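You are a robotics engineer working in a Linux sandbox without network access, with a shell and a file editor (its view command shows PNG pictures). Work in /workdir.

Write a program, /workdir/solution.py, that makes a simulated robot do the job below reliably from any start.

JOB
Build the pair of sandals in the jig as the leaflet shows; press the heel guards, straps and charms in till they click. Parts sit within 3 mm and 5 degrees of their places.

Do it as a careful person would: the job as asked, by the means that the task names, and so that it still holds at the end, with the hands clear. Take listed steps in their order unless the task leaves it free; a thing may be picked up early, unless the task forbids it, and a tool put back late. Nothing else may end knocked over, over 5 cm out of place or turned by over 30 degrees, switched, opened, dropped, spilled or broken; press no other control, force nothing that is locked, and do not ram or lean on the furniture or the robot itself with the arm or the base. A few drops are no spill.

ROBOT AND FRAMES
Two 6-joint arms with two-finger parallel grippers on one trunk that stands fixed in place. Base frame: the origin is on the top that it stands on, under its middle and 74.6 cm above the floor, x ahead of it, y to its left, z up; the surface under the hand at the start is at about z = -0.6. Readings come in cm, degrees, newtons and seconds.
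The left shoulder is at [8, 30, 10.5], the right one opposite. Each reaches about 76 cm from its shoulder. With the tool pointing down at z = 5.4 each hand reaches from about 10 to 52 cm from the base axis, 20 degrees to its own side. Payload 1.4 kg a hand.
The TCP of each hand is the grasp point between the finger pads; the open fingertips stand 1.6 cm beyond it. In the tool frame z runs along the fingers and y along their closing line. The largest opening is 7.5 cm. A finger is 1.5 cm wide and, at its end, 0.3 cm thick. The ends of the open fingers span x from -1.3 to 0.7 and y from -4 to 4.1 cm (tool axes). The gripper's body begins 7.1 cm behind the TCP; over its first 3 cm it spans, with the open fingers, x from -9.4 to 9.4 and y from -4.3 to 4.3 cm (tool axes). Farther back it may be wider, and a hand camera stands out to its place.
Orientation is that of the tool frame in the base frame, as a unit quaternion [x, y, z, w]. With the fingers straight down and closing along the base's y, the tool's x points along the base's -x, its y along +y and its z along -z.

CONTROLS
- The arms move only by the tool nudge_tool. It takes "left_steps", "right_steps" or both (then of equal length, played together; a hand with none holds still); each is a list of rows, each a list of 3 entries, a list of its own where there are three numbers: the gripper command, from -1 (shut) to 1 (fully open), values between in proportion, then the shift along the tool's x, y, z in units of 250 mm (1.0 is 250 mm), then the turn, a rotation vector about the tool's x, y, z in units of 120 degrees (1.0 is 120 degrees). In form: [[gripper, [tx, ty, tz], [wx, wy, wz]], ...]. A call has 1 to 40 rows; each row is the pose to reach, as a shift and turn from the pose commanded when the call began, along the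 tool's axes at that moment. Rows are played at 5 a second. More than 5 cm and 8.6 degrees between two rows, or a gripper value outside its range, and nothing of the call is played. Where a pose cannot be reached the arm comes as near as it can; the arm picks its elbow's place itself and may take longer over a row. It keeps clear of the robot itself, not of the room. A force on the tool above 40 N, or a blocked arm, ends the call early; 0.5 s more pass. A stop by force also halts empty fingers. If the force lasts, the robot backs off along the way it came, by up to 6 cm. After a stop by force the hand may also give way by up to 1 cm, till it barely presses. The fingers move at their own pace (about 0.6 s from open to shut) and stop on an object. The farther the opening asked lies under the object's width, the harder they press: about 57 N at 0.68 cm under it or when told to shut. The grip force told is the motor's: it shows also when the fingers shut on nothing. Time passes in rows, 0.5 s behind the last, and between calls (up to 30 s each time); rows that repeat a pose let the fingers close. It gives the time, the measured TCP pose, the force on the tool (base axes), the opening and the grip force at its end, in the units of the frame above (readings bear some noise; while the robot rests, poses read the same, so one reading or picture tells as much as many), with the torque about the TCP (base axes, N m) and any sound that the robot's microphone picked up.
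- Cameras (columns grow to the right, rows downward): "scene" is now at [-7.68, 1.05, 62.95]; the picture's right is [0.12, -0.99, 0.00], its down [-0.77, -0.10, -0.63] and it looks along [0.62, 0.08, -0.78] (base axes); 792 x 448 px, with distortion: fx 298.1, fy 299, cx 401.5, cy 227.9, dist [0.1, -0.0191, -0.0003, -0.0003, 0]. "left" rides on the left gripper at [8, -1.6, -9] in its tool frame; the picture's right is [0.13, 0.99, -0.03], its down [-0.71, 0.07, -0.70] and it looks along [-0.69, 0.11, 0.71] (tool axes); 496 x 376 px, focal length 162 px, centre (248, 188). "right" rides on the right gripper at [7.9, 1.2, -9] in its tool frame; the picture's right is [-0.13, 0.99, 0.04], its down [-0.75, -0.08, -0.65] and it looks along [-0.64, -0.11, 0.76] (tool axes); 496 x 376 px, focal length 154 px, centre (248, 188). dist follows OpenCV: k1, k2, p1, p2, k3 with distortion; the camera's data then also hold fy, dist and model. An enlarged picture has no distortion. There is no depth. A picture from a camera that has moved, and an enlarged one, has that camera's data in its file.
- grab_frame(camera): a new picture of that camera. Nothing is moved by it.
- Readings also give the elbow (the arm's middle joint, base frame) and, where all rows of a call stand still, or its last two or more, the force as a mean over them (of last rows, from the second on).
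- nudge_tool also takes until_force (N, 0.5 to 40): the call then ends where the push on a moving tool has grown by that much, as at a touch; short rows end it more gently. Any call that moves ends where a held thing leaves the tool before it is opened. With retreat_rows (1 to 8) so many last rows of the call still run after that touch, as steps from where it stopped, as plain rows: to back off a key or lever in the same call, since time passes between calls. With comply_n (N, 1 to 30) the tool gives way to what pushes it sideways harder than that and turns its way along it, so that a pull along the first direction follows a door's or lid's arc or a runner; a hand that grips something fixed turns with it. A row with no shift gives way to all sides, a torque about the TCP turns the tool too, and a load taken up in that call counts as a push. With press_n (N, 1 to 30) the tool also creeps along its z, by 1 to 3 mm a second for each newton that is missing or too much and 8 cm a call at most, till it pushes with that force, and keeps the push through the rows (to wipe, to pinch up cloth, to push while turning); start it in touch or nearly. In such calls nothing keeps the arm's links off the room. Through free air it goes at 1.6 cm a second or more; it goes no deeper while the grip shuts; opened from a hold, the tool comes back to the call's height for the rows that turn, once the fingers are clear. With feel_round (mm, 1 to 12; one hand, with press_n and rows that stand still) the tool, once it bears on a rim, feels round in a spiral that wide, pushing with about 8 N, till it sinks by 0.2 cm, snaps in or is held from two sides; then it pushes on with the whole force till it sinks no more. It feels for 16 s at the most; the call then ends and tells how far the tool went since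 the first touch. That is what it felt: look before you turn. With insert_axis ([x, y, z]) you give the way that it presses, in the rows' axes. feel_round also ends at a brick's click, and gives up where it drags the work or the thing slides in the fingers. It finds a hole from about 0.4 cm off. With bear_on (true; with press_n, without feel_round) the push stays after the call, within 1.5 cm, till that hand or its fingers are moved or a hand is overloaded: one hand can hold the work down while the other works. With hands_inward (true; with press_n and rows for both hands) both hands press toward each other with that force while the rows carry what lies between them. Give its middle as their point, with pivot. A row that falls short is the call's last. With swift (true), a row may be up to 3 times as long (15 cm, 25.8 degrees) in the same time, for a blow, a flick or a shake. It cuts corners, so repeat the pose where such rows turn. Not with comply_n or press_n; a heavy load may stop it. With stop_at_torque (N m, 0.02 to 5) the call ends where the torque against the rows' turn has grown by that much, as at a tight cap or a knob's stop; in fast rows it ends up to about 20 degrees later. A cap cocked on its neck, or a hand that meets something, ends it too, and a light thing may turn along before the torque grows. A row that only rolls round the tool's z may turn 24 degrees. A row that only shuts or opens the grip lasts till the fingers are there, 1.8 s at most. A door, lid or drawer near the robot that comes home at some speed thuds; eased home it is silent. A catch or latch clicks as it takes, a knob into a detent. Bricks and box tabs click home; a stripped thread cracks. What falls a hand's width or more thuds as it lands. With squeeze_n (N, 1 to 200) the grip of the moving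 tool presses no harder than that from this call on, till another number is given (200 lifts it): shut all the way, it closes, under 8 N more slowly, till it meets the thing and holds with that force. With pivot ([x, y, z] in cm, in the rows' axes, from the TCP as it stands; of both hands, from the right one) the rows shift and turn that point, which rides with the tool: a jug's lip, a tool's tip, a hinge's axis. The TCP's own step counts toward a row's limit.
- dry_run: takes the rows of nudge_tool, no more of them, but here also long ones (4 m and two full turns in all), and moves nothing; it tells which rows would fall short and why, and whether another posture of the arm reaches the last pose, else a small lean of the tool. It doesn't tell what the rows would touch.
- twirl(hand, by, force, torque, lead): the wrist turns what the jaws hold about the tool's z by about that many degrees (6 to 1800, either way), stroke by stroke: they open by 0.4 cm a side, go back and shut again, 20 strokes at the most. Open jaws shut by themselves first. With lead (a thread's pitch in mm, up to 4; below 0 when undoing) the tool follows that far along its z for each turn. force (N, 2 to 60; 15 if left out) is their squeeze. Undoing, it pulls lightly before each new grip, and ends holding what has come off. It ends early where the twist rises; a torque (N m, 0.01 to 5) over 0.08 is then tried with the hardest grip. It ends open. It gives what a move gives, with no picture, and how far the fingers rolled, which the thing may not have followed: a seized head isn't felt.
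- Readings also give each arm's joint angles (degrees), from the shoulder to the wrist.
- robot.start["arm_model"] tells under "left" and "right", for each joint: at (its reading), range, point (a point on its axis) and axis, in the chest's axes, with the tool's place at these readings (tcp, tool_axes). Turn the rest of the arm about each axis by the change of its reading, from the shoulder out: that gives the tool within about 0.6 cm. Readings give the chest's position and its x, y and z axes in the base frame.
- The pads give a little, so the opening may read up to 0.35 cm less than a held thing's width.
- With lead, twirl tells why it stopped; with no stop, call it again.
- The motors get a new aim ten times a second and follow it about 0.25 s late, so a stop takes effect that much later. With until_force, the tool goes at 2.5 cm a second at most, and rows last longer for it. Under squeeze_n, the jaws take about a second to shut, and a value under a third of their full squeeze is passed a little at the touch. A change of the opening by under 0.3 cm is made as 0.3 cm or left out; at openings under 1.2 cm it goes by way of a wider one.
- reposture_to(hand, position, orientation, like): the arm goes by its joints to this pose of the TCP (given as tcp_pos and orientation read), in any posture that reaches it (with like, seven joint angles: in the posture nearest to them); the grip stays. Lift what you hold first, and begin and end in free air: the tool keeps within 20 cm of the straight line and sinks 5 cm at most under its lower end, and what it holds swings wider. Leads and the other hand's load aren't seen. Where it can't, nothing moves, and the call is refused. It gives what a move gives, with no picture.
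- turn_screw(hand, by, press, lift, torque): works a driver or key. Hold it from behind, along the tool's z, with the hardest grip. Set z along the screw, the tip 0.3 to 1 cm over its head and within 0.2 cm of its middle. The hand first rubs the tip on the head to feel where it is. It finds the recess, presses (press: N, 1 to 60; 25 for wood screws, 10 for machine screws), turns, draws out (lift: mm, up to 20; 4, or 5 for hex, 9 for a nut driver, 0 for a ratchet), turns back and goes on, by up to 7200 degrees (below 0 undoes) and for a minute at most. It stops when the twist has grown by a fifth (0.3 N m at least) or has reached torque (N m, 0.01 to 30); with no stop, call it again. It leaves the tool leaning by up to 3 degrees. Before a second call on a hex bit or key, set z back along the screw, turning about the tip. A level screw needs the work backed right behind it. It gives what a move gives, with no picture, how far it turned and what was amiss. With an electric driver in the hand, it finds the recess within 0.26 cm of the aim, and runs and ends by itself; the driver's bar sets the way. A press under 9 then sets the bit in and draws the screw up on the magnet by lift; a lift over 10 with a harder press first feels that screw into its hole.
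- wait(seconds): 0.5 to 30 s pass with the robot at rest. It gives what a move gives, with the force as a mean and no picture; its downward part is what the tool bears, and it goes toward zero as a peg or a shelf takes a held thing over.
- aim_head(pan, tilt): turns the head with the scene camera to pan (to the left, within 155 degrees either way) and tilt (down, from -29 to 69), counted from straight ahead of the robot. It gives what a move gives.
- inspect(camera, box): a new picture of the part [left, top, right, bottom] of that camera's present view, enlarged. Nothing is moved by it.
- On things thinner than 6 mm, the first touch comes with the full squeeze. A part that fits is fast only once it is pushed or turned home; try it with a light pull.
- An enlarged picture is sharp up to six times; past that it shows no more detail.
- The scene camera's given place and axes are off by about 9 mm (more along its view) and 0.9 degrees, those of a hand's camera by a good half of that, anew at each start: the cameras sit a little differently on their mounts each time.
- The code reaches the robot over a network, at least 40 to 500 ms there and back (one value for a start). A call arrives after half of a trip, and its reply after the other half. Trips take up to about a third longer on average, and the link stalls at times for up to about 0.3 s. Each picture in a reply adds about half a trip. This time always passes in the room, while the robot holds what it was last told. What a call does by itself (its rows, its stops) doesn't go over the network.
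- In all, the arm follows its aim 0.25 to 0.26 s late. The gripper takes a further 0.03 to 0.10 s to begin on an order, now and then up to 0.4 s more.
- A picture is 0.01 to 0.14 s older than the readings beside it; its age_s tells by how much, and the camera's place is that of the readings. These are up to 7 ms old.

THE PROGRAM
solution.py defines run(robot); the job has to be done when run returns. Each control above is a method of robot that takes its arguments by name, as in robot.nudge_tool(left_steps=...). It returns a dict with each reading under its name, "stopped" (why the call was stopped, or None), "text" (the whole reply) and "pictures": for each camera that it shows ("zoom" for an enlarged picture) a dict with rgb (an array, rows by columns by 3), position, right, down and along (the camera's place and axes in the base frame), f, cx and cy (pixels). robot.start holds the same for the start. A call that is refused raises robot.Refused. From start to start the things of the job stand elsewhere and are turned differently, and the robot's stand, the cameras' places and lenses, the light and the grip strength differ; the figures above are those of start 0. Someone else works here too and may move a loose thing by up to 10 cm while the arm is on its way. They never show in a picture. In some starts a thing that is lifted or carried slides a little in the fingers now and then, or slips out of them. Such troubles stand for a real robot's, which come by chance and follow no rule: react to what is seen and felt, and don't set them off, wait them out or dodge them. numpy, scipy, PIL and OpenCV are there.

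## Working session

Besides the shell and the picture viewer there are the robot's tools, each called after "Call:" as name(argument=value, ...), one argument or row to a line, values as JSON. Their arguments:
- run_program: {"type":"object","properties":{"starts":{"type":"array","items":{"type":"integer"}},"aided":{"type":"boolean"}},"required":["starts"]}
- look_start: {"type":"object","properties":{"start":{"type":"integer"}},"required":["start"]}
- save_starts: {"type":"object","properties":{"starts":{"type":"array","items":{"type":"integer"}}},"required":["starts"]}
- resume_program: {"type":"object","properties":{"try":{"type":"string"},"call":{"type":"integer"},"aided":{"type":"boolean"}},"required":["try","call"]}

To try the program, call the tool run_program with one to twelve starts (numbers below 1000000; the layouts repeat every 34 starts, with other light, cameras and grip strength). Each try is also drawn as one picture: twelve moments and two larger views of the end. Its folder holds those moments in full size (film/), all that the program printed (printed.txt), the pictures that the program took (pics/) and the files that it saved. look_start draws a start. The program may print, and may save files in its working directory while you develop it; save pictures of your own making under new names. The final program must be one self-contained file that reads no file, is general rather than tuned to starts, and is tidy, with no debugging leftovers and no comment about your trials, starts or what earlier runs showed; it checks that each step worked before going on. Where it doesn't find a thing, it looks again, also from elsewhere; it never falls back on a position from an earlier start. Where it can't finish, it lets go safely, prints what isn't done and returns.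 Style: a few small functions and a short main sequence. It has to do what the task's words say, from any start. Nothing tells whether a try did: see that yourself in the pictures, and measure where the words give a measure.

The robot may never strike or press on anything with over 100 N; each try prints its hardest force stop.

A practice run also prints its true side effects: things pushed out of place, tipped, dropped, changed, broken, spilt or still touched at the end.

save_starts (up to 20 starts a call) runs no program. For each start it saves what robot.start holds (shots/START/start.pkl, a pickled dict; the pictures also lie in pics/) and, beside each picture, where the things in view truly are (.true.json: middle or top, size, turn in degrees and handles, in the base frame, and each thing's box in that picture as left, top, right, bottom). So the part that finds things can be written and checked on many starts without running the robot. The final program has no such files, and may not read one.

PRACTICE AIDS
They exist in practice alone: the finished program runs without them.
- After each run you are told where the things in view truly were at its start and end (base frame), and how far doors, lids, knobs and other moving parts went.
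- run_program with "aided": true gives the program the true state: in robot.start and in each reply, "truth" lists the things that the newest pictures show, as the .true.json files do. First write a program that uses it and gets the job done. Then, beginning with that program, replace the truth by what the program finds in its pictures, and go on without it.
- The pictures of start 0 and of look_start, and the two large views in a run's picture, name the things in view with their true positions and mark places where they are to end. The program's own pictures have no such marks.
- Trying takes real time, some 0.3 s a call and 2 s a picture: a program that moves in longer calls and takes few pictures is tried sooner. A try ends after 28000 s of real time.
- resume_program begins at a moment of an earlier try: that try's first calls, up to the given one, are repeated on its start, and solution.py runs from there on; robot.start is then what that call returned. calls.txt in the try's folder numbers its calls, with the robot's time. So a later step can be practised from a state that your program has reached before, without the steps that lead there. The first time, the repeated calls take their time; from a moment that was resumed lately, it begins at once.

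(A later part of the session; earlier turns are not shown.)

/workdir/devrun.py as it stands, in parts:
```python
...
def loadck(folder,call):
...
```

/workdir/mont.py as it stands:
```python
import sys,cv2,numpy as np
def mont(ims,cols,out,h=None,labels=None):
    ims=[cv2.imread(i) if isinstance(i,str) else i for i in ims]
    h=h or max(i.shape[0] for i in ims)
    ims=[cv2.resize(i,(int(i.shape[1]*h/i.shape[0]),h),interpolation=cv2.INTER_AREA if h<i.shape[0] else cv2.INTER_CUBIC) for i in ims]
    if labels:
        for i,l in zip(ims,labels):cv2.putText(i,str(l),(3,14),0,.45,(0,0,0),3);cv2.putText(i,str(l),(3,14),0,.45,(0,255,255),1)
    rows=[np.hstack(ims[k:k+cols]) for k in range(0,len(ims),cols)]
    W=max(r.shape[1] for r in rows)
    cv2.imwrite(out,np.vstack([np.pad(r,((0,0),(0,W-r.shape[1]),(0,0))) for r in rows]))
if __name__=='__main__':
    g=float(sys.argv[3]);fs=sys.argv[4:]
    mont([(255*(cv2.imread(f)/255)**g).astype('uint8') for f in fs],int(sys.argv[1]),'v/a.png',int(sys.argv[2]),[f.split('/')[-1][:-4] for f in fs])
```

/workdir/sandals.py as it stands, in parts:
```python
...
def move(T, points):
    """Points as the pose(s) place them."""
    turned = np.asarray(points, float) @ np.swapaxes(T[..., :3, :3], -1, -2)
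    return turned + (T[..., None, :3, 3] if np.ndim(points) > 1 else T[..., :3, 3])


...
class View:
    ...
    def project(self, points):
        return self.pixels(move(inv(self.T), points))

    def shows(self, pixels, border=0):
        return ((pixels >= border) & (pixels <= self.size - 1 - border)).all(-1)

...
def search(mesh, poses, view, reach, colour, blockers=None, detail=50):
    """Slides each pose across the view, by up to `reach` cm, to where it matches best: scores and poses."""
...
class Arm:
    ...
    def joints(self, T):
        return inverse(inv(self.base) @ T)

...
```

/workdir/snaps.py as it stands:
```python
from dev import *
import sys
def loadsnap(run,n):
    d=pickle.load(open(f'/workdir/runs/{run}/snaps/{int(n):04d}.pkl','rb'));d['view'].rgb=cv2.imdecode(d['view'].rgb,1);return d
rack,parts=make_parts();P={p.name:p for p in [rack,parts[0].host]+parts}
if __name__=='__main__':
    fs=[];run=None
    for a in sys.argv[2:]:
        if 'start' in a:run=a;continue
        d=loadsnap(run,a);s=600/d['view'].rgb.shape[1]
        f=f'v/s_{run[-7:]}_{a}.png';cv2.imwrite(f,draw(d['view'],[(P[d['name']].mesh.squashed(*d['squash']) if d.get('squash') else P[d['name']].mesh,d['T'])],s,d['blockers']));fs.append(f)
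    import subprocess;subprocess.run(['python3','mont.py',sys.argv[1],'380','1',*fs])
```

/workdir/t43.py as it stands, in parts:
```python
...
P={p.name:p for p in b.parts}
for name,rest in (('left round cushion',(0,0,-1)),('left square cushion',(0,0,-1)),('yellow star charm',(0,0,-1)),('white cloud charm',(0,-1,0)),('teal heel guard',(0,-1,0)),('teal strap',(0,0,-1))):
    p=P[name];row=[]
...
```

View /workdir/v/a.png

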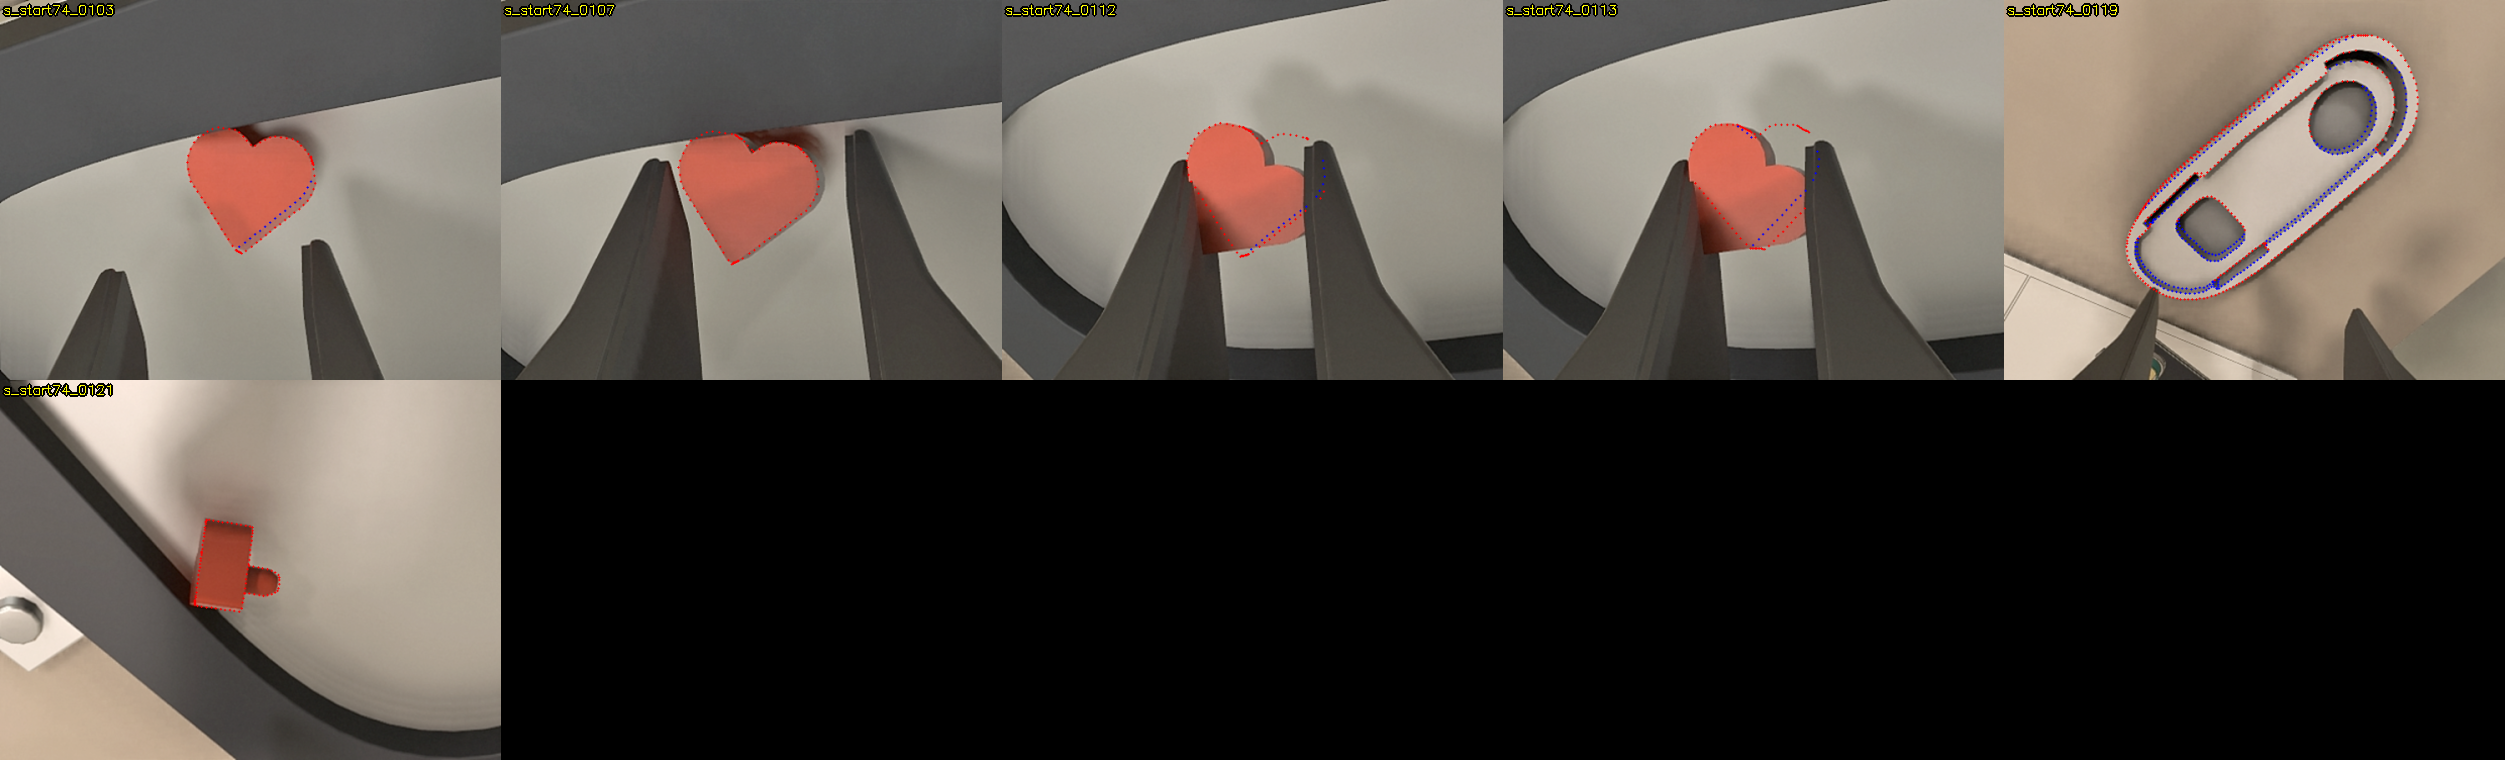

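```bash
cd /workdir && export OPENBLAS_NUM_THREADS=1; W=130 ./L 046_start71 "look_over" | awk '$1>897&&$1<1026' | cut -d'[' -f1-2 | sed 's/white cloud//g'; W=130 ./L 046_start75 "look_over\| rec " | awk '$1>1880&&$1<1950' | sed 's/white cloud//g'; python3 snaps.py 6 046_start71 934 939 943 956 963 965 973 978 1018 1024 046_start75 903 907  2>&1 | tail -1;  ls runs/046_start71/snaps | cut -c1-4| awk '$1>930&&$1<1026' | xargs
```

```text
898 refit teal strap .59 [.04 -.04 .03 -.25 -.5 -.67]
898 misfit teal strap .03 .07 .67 clicked True
898 ==  real 1757 cpu 122
901 rec  .66 [.17 .1 .25 -.83 -1.36 -.3] tilt 90.28 low .24
901 shove  left [-30.71 10.41 .58] 
911 rec  .22 [-1.66 .82 1.19 52.65 90.37 -122.6] tilt 10.4 low 1.07
913 rec  .17 [-1.15 .27 1.81 -60.4 57.42 -65.47] tilt 39.3 low 1.73
915 rec  .09 [-2.6 1.01 -.47 -114.35 -16.39 126.11] tilt 34.27 low -.55
915 TROUBLE  the  is not where it was seen
918 TEXT left hand out of reach, approached as far as the arm can: row 1 (row 1: the arm can't take that pose from this posture; s
918 STOP None [-2.85 57.26 18.49 83.82 -.51 .71] 
921 rec  .68 [1. -.6 -.34 1.67 -.61 -3.63] tilt 89.42 low .28
921 shove  left [-31.07 8.72 .58] 
931 rec  .66 [.8 1.06 .98 -75.05 -48.35 6.69] tilt 94.22 low .51
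931 aside  left 7.68 strap [-5. 1.08] tilt 94.22 .0 tool 40.24 54.0 lean 0 w 1.15 2.25
934 refit  .4 [-.32 .46 -.07 -.76 .58 .36]
934 TROUBLE  the  has moved
936 rec  .7 [-.27 .49 -.42 -6.74 -1.11 3.32] tilt 90.86 low .15
936 aside  left 9.19 strap [-5. 1.08] tilt 90.86 .0 tool 37.13 54.0 lean 0 w 1.15 2.25
939 refit  .47 [-.28 .23 -.11 -1.04 -.73 -.57]
940 felt inf
945 gripped  width .0 of 1.15 force 37.8 [-.21 . .14 .18 .02 .21]
947 TROUBLE  the fingers missed the 
949 rec  .66 [.89 .55 -.39 59.66 73.83 16.91] tilt 90.19 low .22
949 aside  left 16.59 None [21.57 -6.42] tilt 90.0 59.46 tool 18.0 12.54 lean 0 w 1.8 2.9
952 refit  .69 [-.08 -.02 .11 .46 .73 1.51]
955 felt -.02
956 refit  .74 [.37 -.18 . -.27 -.25 -7.55]
961 gripped  width 1.72 of 1.8 force 52.0 [.22 -.02 -. -.32 -.11 -.11]
963 refit  .57 [-.06 -.09 .03 .81 .61 3.13]
963 put  None .25 lean .0 grasp off [-.23 -.07 -.03 -2.04 -.06 2.45]
967 refit  .65 [.04 -.01 -.02 -.59 .57 -2.79]
973 rec  .6 [-.93 -1.33 -.06 11.58 28.65 1.54] tilt 90.18 low -.17
975 rec  .58 [-.95 -1.34 -.06 11.66 28.65 1.41] tilt 90.22 low -.17
978 rec  .45 [-1.09 -1.4 -.04 15.07 26.68 1.35] tilt 90.1 low -.11
978 TROUBLE  the  is not where it was seen
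1011 rec  .61 [.08 -.03 -.22 -3.41 1.56 .63] tilt 90.29 low -.06
1011 aside  right 13.97 None [19.87 -9.78] tilt 90.0 59.46 tool .37 30.54 lean 0 w 1.8 2.9
1014 refit  .73 [.01 . -.04 .41 .44 -.8]
1017 felt -.12
1018 refit  .6 [-.03 -.01 . -.42 .3 .31]
1022 gripped  width 1.67 of 1.8 force 52.0 [. -.04 .02 .02 .05 .09]
1024 refit  .49 [.01 . .02 -.49 -1.88 .14]
1025 refit  .46 [.05 -.04 .08 -1.99 -1.17 1.09]
1025 TROUBLE  the  does not sit in the hand as it should
1883 rec  .68 [.44 .48 -.47 -2.19 -.17 -2.3] tilt 90.15 low -.12
1883 aside  right 13.61 None [3.76 -20.54] tilt 90.0 59.46 tool .37 30.54 lean 0 w 1.8 2.9
1886 refit  .66 [-.09 .09 -.07 1.4 -.59 .78]
1889 felt -.22
1890 refit  .61 [.13 -.01 . -1.11 .97 -.42]
1895 gripped  width 1.62 of 1.8 force 51.3 [-.01 -.03 . -.16 .07 .]
1897 refit  .63 [.02 -.03 .02 -.1 -.24 -.53]
1897 put  None .64 lean .0 grasp off [.58 .02 -.16 -.48 .57 -.38]
1898 TEXT stopped in row 13 (right hand): the held thing left the tool; the commanded pose is now the measured one
1898 STOP stopped in row 13 (right hand): the held thing left the tool; the commanded pose is now the measured one [26.2 5.49 116.
1899 TROUBLE  stopped in row 13 (right hand): the held thing left the tool; the commanded pose is now the measured one
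1903 rec  .7 [.08 -.55 .39 1.22 -.52 -1.41] tilt 89.66 low -.12
1903 shove  right [12.9 9.92 .58] [1.29 -4.83 .] 12.0
1913 rec  .71 [-1.41 -1.67 -.18 .64 .29 -40.03] tilt 89.33 low -.18
1913 shove  right [12.58 4.43 .58] [2.5 -4.33 .] 18.0
1923 rec  .11 [-1.94 -.62 -.47 138.95 -85.64 -.37] tilt 79.4 low -.61
1925 rec  .15 [-2.09 -.49 -.65 135.83 -93.1 -.78] tilt 80.65 low -.79
1928 rec  .25 [.01 1.35 -2.03 -168.51 -19.98 43.1] tilt 88.55 low -2.18
1928 TROUBLE  the  is not where it was seen
1933 rec  .72 [.04 .14 -.11 .64 -.59 -.55] tilt 89.19 low -.18
1933 aside  right 15.71 None [25.86 -5.04] tilt 90.0 59.46 tool 12.01 42.54 lean 0 w 1.8 2.9
1936 refit  .68 [-.02 -.06 -.1 .85 -.05 .18]
1937 felt inf
1942 gripped  width 1.69 of 1.8 force 51.2 [-.03 -.02 .01 -.05 .1 .02]
1944 refit  .62 [-.01 .06 -.02 -1.14 -.87 3.42]
1944 put  None inf lean .0 grasp off [.81 .02 .05 .45 -.65 3.43]
1946 refit  .58 [-.05 .05 -.02 .54 .88 .2]
1949 GAVE UP the  is not where it was seen
1949 == blue ball real 2615 cpu 386
FileNotFoundError: [Errno 2] No such file or directory: '/workdir/runs/046_start71/snaps/0943.pkl'
0931 0934 0936 0939 0949 0952 0956 0963 0967 0973 0975 0978 0981 0984 0986 0989 1011 1014 1018 1024 1025
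```

```bash
cd /workdir && export OPENBLAS_NUM_THREADS=1; sed -i "s/'380'/'300'/" snaps.py; python3 snaps.py 5 046_start71 934 939 956 963 978 1024 046_start75 903 907 1897 1944 2>&1 | tail -1; sed -n 58,182p src/2_parts.py
```

```text
def rack_mesh():
    holes = [cavity(circle(.255, 12, at), RACK_HEIGHT - .005, RACK_HEIGHT) for at in RACK_HOLES]
    return Mesh([prism(rounded(21.94, 2.8, .03, 2), 0, RACK_HEIGHT), *holes], .2)


def charm_mesh(outline):
    peg = loft(ring(circle(.138, 12), -PEG), ring(circle(.24, 12), .19 - PEG), ring(circle(.24, 12), .001))
    return Mesh([prism(outline, 0, HEAD), peg], .08, lambda p: abs(p[:, 2] - .001) > 1e-4)


def both_halves(half):
    """A closed outline from its right half, which runs from the heel end to the toe end."""
    return np.vstack([half, mirror(half[1:-1])])


def five_times(half):
    """A five-fold outline from half a sector, which runs from a notch to the point at the toe end."""
    sector = np.vstack([half, mirror(half[1:-1])])
    return np.vstack([sector @ turn('z', 72 * k)[:2, :2].T for k in range(5)])


CHARMS = {
    'cloud': both_halves(np.array([(0, -.492), (.621, -.488), (.81, -.396), (.896, -.195), (.898, -.02), (.697, .195), (.487, .226),
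                                   (.435, .454), (.221, .616), (0, .659)])),
    'ball': circle(.78, 24),
    'star': five_times(np.array([(.309, .425), (.077, .842), (0, .878)])),
    'diamond': rounded(1.37, 1.37, .195, 3) @ turn('z', 45)[:2, :2],
    'heart': both_halves(np.array([(0, -.773), (.086, -.69), (.742, .021), (.819, .256), (.745, .524), (.52, .7), (.226, .703), (0, .531)])),
    'flower': five_times(np.array([(.323, .446), (.293, .632), (.169, .764), (0, .815)]))}


def stable_rests(mesh, symmetry):
    """Directions, in a shape's own frame, that may point down while it lies at rest."""
    planes = ConvexHull(mesh.hull).equations
    normals, depths = planes[:, :3], -planes @ (*mesh.middle, 1)
    feet = mesh.middle + normals * depths[:, None]
    stable = ((feet @ normals.T + planes[:, 3]).max(1) < .02) & (depths < 1.8 * depths.min() + .1)
    rests = []
    for normal in normals[stable][np.argsort(depths[stable])]:
        if all((symmetry[:, :3, :3] @ normal @ rest).max() < .9 for rest in rests):
            rests.append(normal)
    return rests


def orientations(rests, symmetry, step):
    """Turns that lay a shape on each of these rests at all headings, leaving out look-alikes."""
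    turns = []
    for rest in rests:
        alike = (symmetry[:, :3, :3] @ rest @ rest > .999).sum()
        turns += list(turn('z', np.arange(0, 360 / alike, step)) @ righted(rest))
    return np.array(turns)


def folds(count):
    return turn('z', np.arange(count) * 360 / count)


class Part:
    """A thing on the table. Its place is `seat` in the frame of its `host`, which it enters by `entry` cm."""

    def __init__(self, name, kind, mesh, colour, symmetry=folds(1), host=None, seat=None, entry=0., outlines=None):
        self.name, self.kind, self.mesh, self.colour, self.symmetry = name, kind, mesh, colour, symmetry
        self.host, self.seat, self.entry, self.outlines = host, seat, entry, outlines
        self.rests = stable_rests(mesh, symmetry) if kind in ('guard', 'strap', 'charm') else [np.array([0, 0, -1.])]
        self.T, self.wrong_places, self.tries = None, [], 0
        self.placed = self.clicked = self.seen_closely = self.turned_over = False

    @property
    def middle(self):
        return move(self.T, self.mesh.middle)

    @property
    def seats(self):
        """Its place as it may be turned there, all looking alike."""
        return self.host.T @ self.seat @ self.symmetry

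    @property
    def outline(self):
        """The ground that it covers."""
        return cv2.convexHull(move(self.T, self.mesh.hull)[:, :2].astype('f'))[:, 0]

    def distance_to(self, points):
        """From the ground that it covers to the nearest of the points; below 0 for one inside."""
        outline = self.outline
        return -max(cv2.pointPolygonTest(outline, (float(p[0]), float(p[1])), True) for p in points)

    def lose(self):
        self.wrong_places.append(self.middle * (1, 1, 0))
        self.T, self.seen_closely = None, False

    def look_alike(self, T, like):
        """Of the poses that look the same as T, the one that is turned least from `like`."""
        return T @ self.symmetry[norm(angles(inv(like) @ T @ self.symmetry), axis=1).argmin()]

    def poses_at(self, point, step):
        """All the ways it may lie with its middle at the point."""
        return pose(point) @ orientations(self.rests, self.symmetry, step) @ pose(-self.mesh.middle)


def make_parts():
    """The rack, and the parts in the order of the leaflet."""
    jig = Part('jig', 'jig', JIG, 'dark')
    jig.T, jig.placed = np.eye(4), True
    feet = [('left', mirror, -5, 'orange', [('cloud', 'white', 1), ('ball', 'blue', 24), ('star', 'yellow', 5)]),
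            ('right', np.array, 5, 'teal', [('diamond', 'green', 4), ('heart', 'red', 1), ('flower', 'purple', 5)])]
    either_end = np.array([np.eye(4), lift(GUARD_HEIGHT) @ turn('y', 180)])
    either_face = np.array([np.eye(4), lift(CUSHION_HEIGHT) @ turn('y', 180)])
    parts = []
    for foot, flip, x, colour, charms in feet:
        sole = Part(foot + ' sole', 'sole', sole_mesh(flip), 'white', folds(1), jig, pose((x, 0, POCKET_FLOOR + SOLE_HEIGHT)), .6,
                    [flip(SOLE), flip(RECESS)])
        strap = Part(colour + ' strap', 'strap', strap_mesh(), colour, folds(1), sole, pose((0, 2.98, -1.24)), 1.24)
        parts += [sole, strap,
                  Part(colour + ' heel guard', 'guard', guard_mesh(), colour, either_end, sole, pose((0, -5.63, -1.26)), 1.26),
                  Part(foot + ' footbed', 'footbed', footbed_mesh(flip, LETTERS[foot]), 'cream', folds(1), sole, lift(-RECESS_DEPTH),
                       RECESS_DEPTH, [flip(BED)])]
        for name, outline, shade, count, at in ('round', ROUND, 'blue', 24, ROUND_AT), ('square', SQUARE, 'pink', 2, SQUARE_AT):
            parts.append(Part('%s %s cushion' % (foot, name), 'cushion', Mesh([prism(outline, 0, CUSHION_HEIGHT)], .12), shade,
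                              (folds(count)[:, None] @ either_face).reshape(-1, 4, 4), sole, pose((*at, .05 - WELL_DEPTH)), .75))
        for y, (name, shade, count) in zip((-1.9, 0, 1.9), charms):
            parts.append(Part('%s %s charm' % (shade, name), 'charm', charm_mesh(CHARMS[name]), shade, folds(count), strap,
                              pose((0, y, STRAP_HEIGHT)), PEG))
    parts.sort(key=lambda part: ('sole', 'cushion', 'footbed', 'guard', 'strap', 'charm').index(part.kind))
    return Part('rack', 'rack', rack_mesh(), 'dark', folds(2)), parts
```

View /workdir/v/a.png

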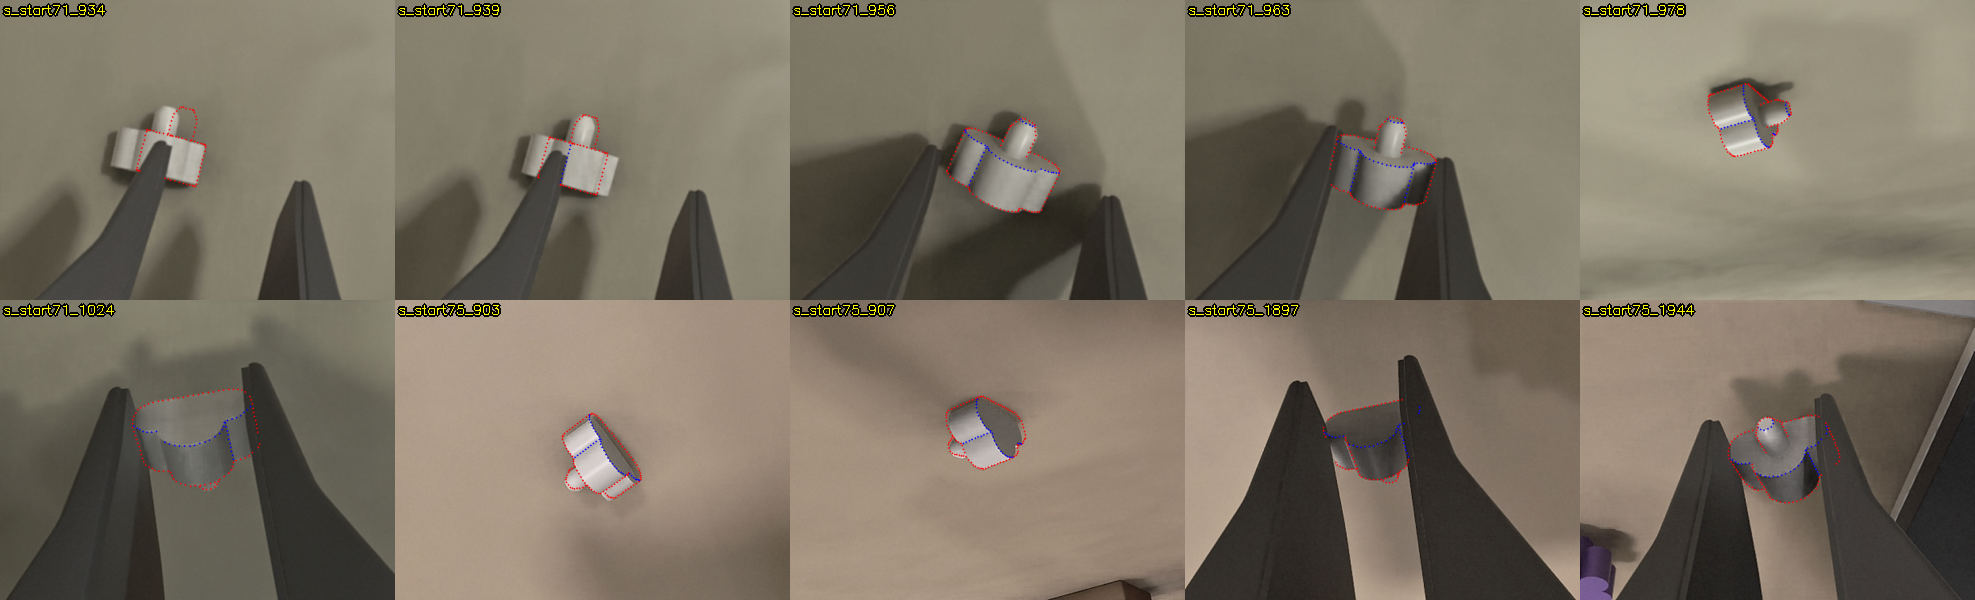

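```bash
cd /workdir && export OPENBLAS_NUM_THREADS=1; awk '$1>1886&&$1<1896||$1>1936&&$1<1943' runs/046_start75/log.txt | grep settle | cut -c1-80; W=130 ./L 046_start71 | grep -i "ball" | head -8;  W=130 ./L 046_start71 | awk '$1>3300&&$1<3335' | sed 's/green diamond//g'; python3 - <<'E'
from snaps import *
import devrun
b=devrun.loadck('046_start71',1583);print(move(b.stand,(27.4,22.9,0)),move(b.stand,(36.3,24.5,0)))
p=move(b.stand,(27.4,22.9,-.35));out=[]
for f in sorted(glob.glob('runs/046_start71/snaps/1[5-7]*')):
    d=loadsnap('046_start71',f[-8:-4]);v=d['view'];px=v.project(p)
    if v.shows(px,40) and int(f[-8:-4])>1540:
        x,y=px.astype(int);im=cv2.resize(np.ascontiguousarray(v.rgb[y-40:y+40,x-40:x+40,::-1]),(200,200));cv2.putText(im,f[-8:-4],(2,12),0,.45,(0,255,255));out.append(im)
cv2.imwrite('v/b.png',np.hstack(out[:8]))
E
python3 snaps.py 5 046_start71 1592 3313 3316 3327 3332 2>&1 | tail -1
```

```text
1891 3148s   settle 0.79 [-0.76  0.06  0.32  0.56  0.26 -0.09]
1892 3151s   settle 0.78 [-0.73  0.15  0.32  0.72  0.19 -0.1 ]
1893 3155s   settle 0.6 [-0.56  0.15  0.2   0.42  0.03 -0.13]
1894 3158s   settle 0.6 [-0.58  0.07  0.18  0.33  0.36 -0.15]
1938 3269s   settle 0.89 [ 0.15 -0.86 -0.19 -0.46 -0.38  0.43]
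1939 3272s   settle 0.88 [ 0.12 -0.84 -0.23 -0.79 -0.01  0.24]
1940 3276s   settle 0.75 [ 0.24 -0.67 -0.24 -0.73 -0.11  0.02]
1941 3279s   settle 0.73 [ 0.37 -0.6  -0.24 -0.56 -0.39 -0.01]
85 rec blue ball .98 [.18 .08 .28 .3 .64 1.67] tilt 1.57 low -.07
1583 == blue ball real 2633 cpu 306
1585 rec blue ball .98 [-.05 -.05 -.16 .85 1.27 -.55] tilt 1.53 low -.16
1585 direct blue ball left 2.88 strap [-5. 2.98] tilt .0 .0 tool .0 .0 lean 0 w 1.56 2.66
1588 refit blue ball .87 [-.07 -.01 -.09 -.16 .66 -.27]
1592 refit blue ball .16 [-.76 .33 . .14 -.33 -3.02]
1592 TROUBLE blue ball the blue ball has moved
1594 rec blue ball -.23 [-.66 1.93 .83 32.13 28.59 -22.2] tilt 42.72 low .9
3303 rec yellow star .72 [.18 -.1 .08 1.27 -.21 -.82] tilt 1.59 low 5.33
3303 misfit yellow star .15 .18 .51 clicked True
3303 ==  real 5015 cpu 482
3305 rec  -.09 [.86 -.92 -1.98 -13.05 93.64 53.16] tilt 90.02 low -2.13
3307 rec  -.07 [.71 -1.22 -1.45 -8.78 93.31 51.47] tilt 89.54 low -1.58
3309 rec  -.06 [1.59 -1.55 .21 -98.79 73.47 119.42] tilt 91.43 low .08
3309 TROUBLE  the  is not where it was seen
3311 look_over [-12.34 -14.75 .] ['blue ball']
3313 rec  .6 [-.03 .12 -.21 -.42 -.14 .12] tilt 91.17 low -.15
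3313 aside  left 10.47 None [-37.64 -33.99] tilt 90.0 47.4 tool 18.0 24.6 lean 0 w 1.37 2.47
3316 refit  .16 [.08 -.1 -.07 -.24 .28 .48]
3316 TROUBLE  the  has moved
3318 rec  .6 [-.09 -.13 -1.56 1.63 -.26 .32] tilt 91.08 low -.18
3320 rec  .61 [-.09 -.08 -1.58 1.71 -.34 .36] tilt 91.09 low -.2
3320 TROUBLE  no hand gets at the 
3322 rec  .6 [-.01 .06 -.16 1.73 -.26 -.04] tilt 91.15 low -.18
3322 TROUBLE  no hand gets at the 
3324 rec  .63 [.03 . -.23 1.02 .35 .17] tilt 91.0 low -.25
3324 aside  left 10.54 None [-36.26 -32.9] tilt 90.0 47.4 tool 12.0 30.6 lean 0 w 1.37 2.47
3327 refit  .18 [.15 -.04 -.06 -.55 .76 1.77]
3327 TROUBLE  the  has moved
3329 rec  .61 [.06 . -1.6 1.37 .01 -.25] tilt 91.05 low -.23
3329 aside  left 10.38 None [-36.95 -30.62] tilt 90.0 47.4 tool 30.0 12.6 lean 0 w 1.37 2.47
3332 refit  .14 [.1 -.08 -.09 .08 .11 -.07]
3332 TROUBLE  the  has moved
3334 rec  .61 [-.08 -.05 -1.53 1.82 -.32 .07] tilt 91.18 low -.16
3334 TROUBLE  no hand gets at the 
[-10.01 -14.75   0.62] [-15.92  -7.91   0.8 ]
```

View /workdir/v/b.png

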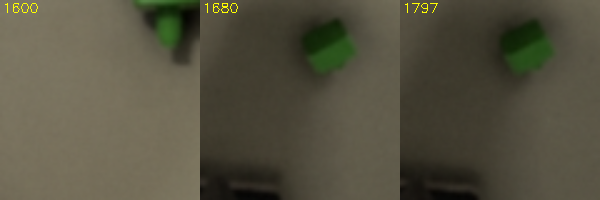

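View /workdir/v/a.png

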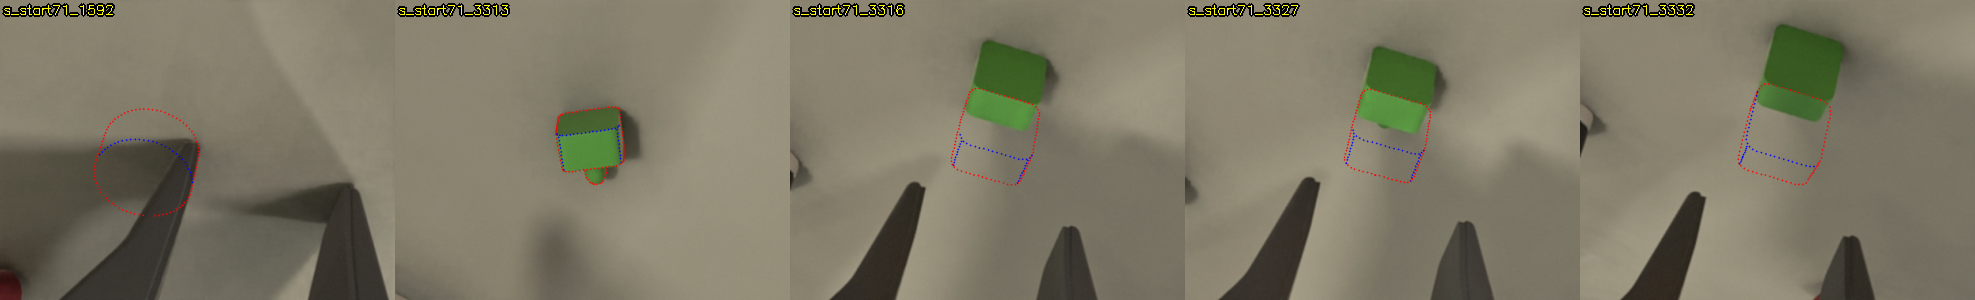

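```bash
cd /workdir && export OPENBLAS_NUM_THREADS=1; cat src/6_moves.py; python3 - <<'E'
from snaps import *
import devrun
np.set_printoptions(precision=2,suppress=True,linewidth=200)
import os
cks=sorted(int(f[2:6]) for f in os.listdir('runs/046_start75') if f.startswith('ck'))
for n in 1890,1936:
    b=devrun.loadck('046_start75',max(c for c in cks if c<n));d=loadsnap('046_start75',n);a=b.arms[1]
    print(d['tool'][:3].T.ravel(),a.joints(d['tool']),a.bias,d['T'][:3,3])
print([ (c,devrun.loadck('046_start75',c).arms[1].bias) for c in cks[5::12]])
E
```

```text
# ------------------------------------------------------------------ keeping clear

def box(low, high, step):
    """Points on a box's faces."""
    sides = [np.linspace(a, b, int((b - a) / step) + 2) for a, b in zip(low, high)]
    grid = np.stack(np.meshgrid(*sides), -1).reshape(-1, 3)
    return grid[((grid == low) | (grid == high)).any(1)]


BODY = np.vstack([box((-9.4, -4.6, -11), (1.5, 4.6, -7.1), 1.6), box((1.5, -3.3, -11), (9.6, 3.3, -7.3), 1.6),
                  box((-8.5, -4, -20), (0, 4, -11), 3)])
BODY_CORNERS = np.vstack([box((-9.4, -4.6, -11), (9.6, 4.6, -7.1), 6), box((-8.5, -4, -20), (0, 4, -19), 9)])
BASE_PLATE = rounded(8.6, 21.7, .2)


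def bones(arm, q):
    """Points along the arm's links, from the shoulder to the hand."""
    frames = arm.base @ chain(q)
    local = {1: [(0, 0, 0), (0, 0, 9), (0, 0, 18)], 2: [(0, 0, 0), (-6, 0, 3), (-6, 0, 10), (-6, 0, 17)], 3: [(0, 0, 0)], 5: [(0, 0, 0)]}
    return np.concatenate([move(frames[..., j, :, :], points) for j, points in local.items()], -2)


class Room:
    """The height of all that stands on the table, widened for fingers, hands and links."""
    chart = Chart((-72, -60), (72, 48), .2)

    def __init__(self, heights):
        self.fine = cv2.dilate(heights, cv2.getStructuringElement(cv2.MORPH_CROSS, (3, 3)))
        self.wide = cv2.dilate(heights, cv2.getStructuringElement(cv2.MORPH_ELLIPSE, (9, 9)))
        self.vast = cv2.dilate(heights, np.ones((51, 51), 'uint8'))

    def headroom(self, heights, points):
        return (points[..., 2] - self.chart.lookup(heights, points)).min(-1)

    def in_sight(self, eye, point):
        """Whether nothing but the point's close surroundings hides it."""
        ray = point + unit(eye - point)[..., None, :] * np.arange(1.5, 12, .4)[:, None]
        return self.headroom(self.fine, ray) > 0


def stamp(heights, mesh, T):
    """Raises the height map by a shape."""
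    triangles = move(T, mesh.tri)
    triangles = triangles[np.cross(triangles[:, 1] - triangles[:, 0], triangles[:, 2] - triangles[:, 0])[:, 2] > 1e-5]
    low = np.maximum(Room.chart.cells(triangles.min((0, 1))).astype(int) - 1, 0)
    area = heights[low[1]:low[1] + int(5 * mesh.size) + 4, low[0]:low[0] + int(5 * mesh.size) + 4]
    layer, tops = np.zeros_like(area), triangles[..., 2].max(1)
    for k in np.argsort(tops) if area.size else []:
        Room.chart.paint(layer, triangles[k, :, :2] - low * Room.chart.step, tops[k])
    for floor in mesh.floors:
        Room.chart.paint(layer, move(T, floor)[:, :2] - low * Room.chart.step, move(T, floor)[:, 2].max())
    np.maximum(area, layer, out=area)


def bare_table(stand):
    """Height map of the walls, the jig with its bolts and the arms' base plates."""
    x, y, _ = np.moveaxis(Room.chart.points(), -1, 0)
    heights = np.where((x < TABLE[0, 0] - 4) | (y > TABLE[1, 1]), 99, 0).astype('f')
    for outline, height in [(PLATE, JIG_TOP), *((pocket, POCKET_FLOOR) for pocket in POCKETS)]:
        Room.chart.paint(heights, outline, height)
    for side in (-1, 1):
        Room.chart.paint(heights, circle(.6, 12, (11.65 * side, 0)), .65)
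        Room.chart.paint(heights, move(stand, ring(BASE_PLATE + (6, 30 * side), 0)), 1.3)
    Room.chart.paint(heights, move(stand, ring(circle(6), 0)), 3)
    return heights


def distance(a, b):
    """The least distance between two sets of points."""
    return norm(a[..., None, :] - b[..., None, :, :], axis=-1).min((-1, -2))


def shoulder_gap(T, arm, q):
    """How far a hand at T, taken as a ball for its body and one for its camera, keeps from an arm's foot and shoulder."""
    foot = move(arm.base, [(0, 0, -8), (0, 0, -4.2), (0, 5.5, -10), (0, -5.5, -10)])
    upper_arm = move(arm.base @ chain(q)[..., 1, :, :], np.outer((0, 4, 8, 12), (0, 0, 1)))
    balls = (move(T, [(-3.8, 0, -6.1)]), 7.3), (move(T, [(7.9, 1.3, -10.2), (7.9, -1.3, -10.2)]), 2.2)
    return np.min([distance(centres, post) - radius - 4.2 for centres, radius in balls for post in (foot, upper_arm)], 0)


def arm_is_clear(arm, q, room, margin=.7):
    """Whether the links clear the room, and the arm clears the trunk, the other arm and its own shoulder."""
    other, T, read = arm.other, arm.place(q), q - arm.terms[2]
    links, hand = bones(arm, q), move(T, BODY_CORNERS)
    trunk = move(arm.stand, np.linspace((0, 0, 0), (-7, 0, 60), 13))
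    others = np.vstack([bones(other, other.home), trunk, move(other.place(other.home), [(-4, 0, -10), (4, 0, -10), (0, 0, -2)])])
    wrist = move(inv(arm.base), links[..., -1:, :])[..., 0, :2]
    plate = norm((abs(move(inv(arm.base @ lift(-10.5)), hand)) - (4.5, 11, 1.5)).clip(0), axis=-1).min(-1)
    spare = [*(abs(q - barred).max(-1) - 6 for barred in arm.barred), arm.leeway(q) - 1, norm(wrist, axis=-1) - 5.5, plate - 1.5,
             room.headroom(room.vast, links[..., 1:, :]) - 4, distance(links, others) - 10.5, distance(hand, others[2:]) - 6.5,
             shoulder_gap(T, other, other.home) - .3, shoulder_gap(T, arm, q) + .7, shoulder_gap(arm.place(read), arm, read)]
    return np.min(spare, 0) > margin


def joint_path(postures, stride):
    """Postures from the first through all others, so spaced that the tool moves at most `stride` cm between them."""
    path = [postures[:1]]
    for a, b in zip(postures, postures[1:]):
        T = forward(np.linspace(a, b, 21))
        fastest = max(norm(gap(T[:-1], T[1:]).reshape(-1, 2, 3) / [[1], [1.8]], axis=2).max(), abs(b - a).max() / 50)
        path.append(np.linspace(a, b, int(np.ceil(20 * fastest / stride)) + 1)[1:])
    return np.vstack(path)


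def detours(start, goal):
    """Postures by which a route might lead, the shortest ways first."""
    def vias(q):
        tucked = [np.array([q[0], *middle, 0, q[5]]) for middle in ((-10, 110, 75), (-15, 85, 80))]
        return [[q - (0, back, 0, 0, 0, 0)] for back in (0, 5, 10, 16, 24)] + [[t] for t in tucked] + [[q - (0, 6, 0, 0, 0, 0), t] for t in tucked]
    ways = [np.array([start, *a, *b[::-1], goal]) for a in vias(start) for b in vias(goal)]
    yield from sorted(ways, key=lambda way: norm(np.diff(way, axis=0) * (1, 1, .8, .5, .4, .3), axis=1).sum())
    for _ in range(150):
        yield np.array([start, *(np.array([start, goal]) + RANDOM.normal((0, -10, 0, -5, 0, 0), 14, (2, 6))), goal])


def plan_route(arm, goal, room, load=np.zeros((0, 3))):
    """A joint path on which the hand and its load gain height quickly and pass well over everything."""
    points = np.vstack([BODY, finger_points(max(arm.width, arm.opening))[::3], load])
    for way in detours(arm.q, goal):
        path = joint_path(way, 1.2)
        T = arm.place(path)
        travelled = np.r_[0, norm(np.diff(T[:, :2, 3], axis=0), axis=1).cumsum()]
        free = room.headroom(room.wide, move(T, points))
        needed = np.minimum(2.5, np.minimum(free[0] + .4 * travelled, free[-1] + .4 * (travelled[-1] - travelled)))
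        clear = arm_is_clear(arm, path, room, 0)
        if (free > np.minimum(needed, 2.8) - .3).all() and clear[clear.argmax():].all() and clear[:8].any():
            return way
    raise Trouble('no clear way for the %s arm' % arm.side)


def travel(arm, goal, room, load=np.zeros((0, 3))):
    way = plan_route(arm, goal, room, load)
    path = joint_path(np.vstack([arm.command, arm.commands(way[1:])]), 3.2 if len(load) else 4.3)
    arm.play(np.vstack([path[1:], path[-1:]]))


def park(arm, room, swing=0):
    """Raises the arm out of the scene camera's view and the other arm's way."""
    for turned, shoulder in itertools.product((swing, swing - 20, swing + 20), (-30, -18, -5, 5)):
        q = np.array([turned, shoulder, 55 - .8 * shoulder, 75, 0, 0])
        if arm_is_clear(arm, q, room) and room.headroom(room.wide, move(arm.place(q), np.vstack([BODY, (0, 0, TIP)]))) > 2:
            arm.home = q
            return travel(arm, q, room) if abs(arm.q - q).max() > 5 else None
    raise Trouble('no room to park the %s arm' % arm.side)


def natural(arm, point, lean, twist):
    """Tool orientations at a point: leaning outward from the arm's base, and twisted about the tool's axis."""
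    radial = point - arm.base[:3, 3]
    return turn('z', np.degrees(np.arctan2(radial[1], radial[0]))) @ turn('y', 180. - lean) @ turn('z', twist)


def viewpoints(arm, point, size, room):
    """Postures from which the hand's camera sees the point well, with their costs."""
    spots = np.array([(1.5, 0, 7), (3, 0, 10), (-3, 0, 9), (-6, 0, 14)]) * (1, 1, 1 + size / 50)
    lean, twist, spot = (a.ravel() for a in np.meshgrid(np.arange(0, 46, 15.), np.arange(-90, 91, 30.), np.arange(4)))
    R = natural(arm, point, lean, twist)
    T = pose(point - (R[:, :3, :3] @ spots[spot, :, None])[..., 0], R)
    q = arm.joints(T)
    good = arm.leeway(q) > 3
    T, q, cost = T[good], q[good], (lean / 20 + abs(twist) / 90 + spot)[good]
    good = arm_is_clear(arm, q, room) & (room.headroom(room.wide, move(T, np.vstack([BODY, finger_points(WIDEST)]))) > 1.5)
    return q[good], (cost + 4 * ~room.in_sight((T @ arm.mount)[:, :3, 3], point))[good]
[-0.99 -0.1  -0.01 -0.1   0.99  0.03  0.    0.03 -1.   41.28  3.41  1.44] [-13.74  31.19  93.13  54.78  -0.09  65.56] [ 1.3  -1.95  3.32 -1.62 -0.47  0.34] [42.97  3.62  0.27]
[ 0.41 -0.89 -0.19 -0.91 -0.42 -0.01 -0.07  0.17 -0.98 13.2   3.79  3.55] [32.54 37.16 77.63 55.32  0.4   2.8 ] [ 0.14 -0.75  2.12 -0.51 -0.11 -0.03] [13.21  4.1   0.39]
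[(211, array([ 0.02, -0.14, -0.3 ,  0.14, -0.05,  0.03])), (474, array([-0.06, -0.08, -0.2 ,  0.06, -0.13,  0.08])), (677, array([ 1.44, -1.05,  2.08, -0.9 , -0.47,  0.44])), (1007, array([ 1.3 , -1.95,  3.32, -1.62, -0.47,  0.34])), (1928, array([ 0.14, -0.75,  2.12, -0.51, -0.11, -0.03]))]
```

```bash
cd /workdir && cat > B <<'E'
#!/usr/bin/env python3
"""B runprefix [n]: blocked settles"""
import sys,glob,re
for r in sorted(glob.glob('/workdir/runs/%s*'%sys.argv[1])):
    L=open(r+'/log.txt').read().split('\n');k=0;last=''
    for i,l in enumerate(L):
        if re.search(' (aside|direct|shove) ',l):last=re.sub(r' charm| heel| cushion|\.\d+|\[.*?\]| lean.*','',' '.join(l.split()[3:]));st='take'
        if ' put ' in l:st='put'
        if ' misfit ' in l:st='press'
        if 'settle' in l and 'settle' not in L[i+1] and float(l.split()[3])>.22 and k<int((sys.argv+[6])[2]):
            k+=1;print(r[-2:],l.split()[0],st,re.sub(r' +',' ',l.split('settle')[1]).replace('0.','.'),last)
E
chmod +x B; ./B 046
```

```text
70 3119 take  1.05 [ .95 .42 -.3 -.41 .07 -.32] white cloud left   29
70 3890 take  .55 [-.04 -.05 -.9 -.69 -.06 -.06] yellow star right 7 strap  tilt 0 0 tool 42 42
71 254 take  .26 [-.01 .09 .4 .26 -.32 -. ] left round left 6 sole  tilt 0 0 tool 12 12
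71 637 take  .71 [ .2 .56 .58 .95 -.14 -.49] teal guard left 19 None  tilt 179 179 tool 0 0
71 656 take  .68 [ .04 .65 .23 .86 .06 -.37] teal guard left 16 None  tilt 180 90 tool 48 42
71 714 take  .46 [-.15 .41 .08 .84 -.09 .16] orange strap left 0 sole  tilt 0 0 tool 0 0
71 726 put  .34 [ .07 .24 .34 .32 .01 -.02] orange strap left 0 sole  tilt 0 0 tool 0 0
71 736 put  .25 [-.01 .18 .23 .22 .04 -.03] orange strap left 0 sole  tilt 0 0 tool 0 0
75 455 take  .87 [ .22 .77 .42 .91 -.5 .09] orange guard left 1 sole  tilt 21 0 tool 9 12
75 586 take  .83 [ .39 .67 .37 .64 -.17 -.69] orange guard right 10 None  tilt 90 0 tool 42 48
75 599 take  .6 [ .23 .51 .3 .62 -.23 -.22] orange guard right 8 None  tilt 90 0 tool 42 48
75 612 take  .39 [ .19 .31 .21 .54 -.15 -.01] orange guard right 9 None  tilt 90 0 tool 42 48
75 625 take  .26 [ .09 .22 .16 .55 -.07 .12] orange guard right 9 None  tilt 90 0 tool 42 48
75 644 take  .32 [ .27 .14 .01 .07 -.3 .02] orange guard right 1 sole  tilt 0 0 tool 18 18
```

```bash
cd /workdir && export OPENBLAS_NUM_THREADS=1; W=140 ./L 046_start71 | awk '$1>603&&$1<648' | sed 's/teal guard//g' ; python3 snaps.py 6 046_start71 $(ls runs/046_start71/snaps | cut -c1-4| awk '$1>622&&$1<648' | xargs) 046_start75 431 432 442 447 451 2>&1 | tail -1
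```

```text
605 depth .55 [.06 .05 -.55 -.07 -.17 .03]
609 refit right sole .73 [.01 -.01 -.04 .07 -.22 -.91]
610 refit  .58 [.05 .23 .02 .85 .35 .39]
610 misfit  .22 .03 .38 clicked False
616 push 6.8 [1.0, 1.8, 6.9] [.24 .13 -.11 .2 -.54 -.35]
617 push 13.6 [2.6, 4.4, 14.0] [.25 .19 -.15 .29 -.9 -.41]
618 push 20.4 [2.0, 1.9, 20.3] [.25 .05 -.22 .21 -.79 -.21]
619 push 27.2 [-.5, -.6, 24.7] [.3 .14 -.28 .02 -1.05 -.29]
620 push 34.0 [-1.6, -3.1, 29.2] [.34 -.03 -.24 -.26 -.92 -.1]
625 refit right sole .55 [.06 -.06 .07 -.34 .19 -.23]
626 refit  .63 [.16 -.26 .05 -2.53 -1.49 -.62]
626 misfit  .2 .18 .64 clicked False
626 turn_over
628 refit right sole .68 [-.04 .01 .09 -.14 .28 -.09]
629 refit  .8 [. -.04 -.04 .51 .17 .39]
629 aside  left 19.65 None [-27.39 -20.18] tilt 179.46 179.82 tool .54 .18 lean 0 w 4.89 5.99
632 refit  .81 [-.07 -.09 .01 -.09 .37 -.3]
633 felt inf
639 gripped  width 4.88 of 4.89 force 7.5 [-.08 .01 -.02 -.09 -.07 .14]
641 refit  .76 [. -.04 .07 .34 -.04 -.2]
641 put  None .01 lean .0 grasp off [-.6 . -.5 .1 -.61 .28]
643 refit  .7 [.02 -. -.02 .12 .21 .36]
FileNotFoundError: [Errno 2] No such file or directory: '/workdir/runs/046_start75/snaps/0451.pkl'
```

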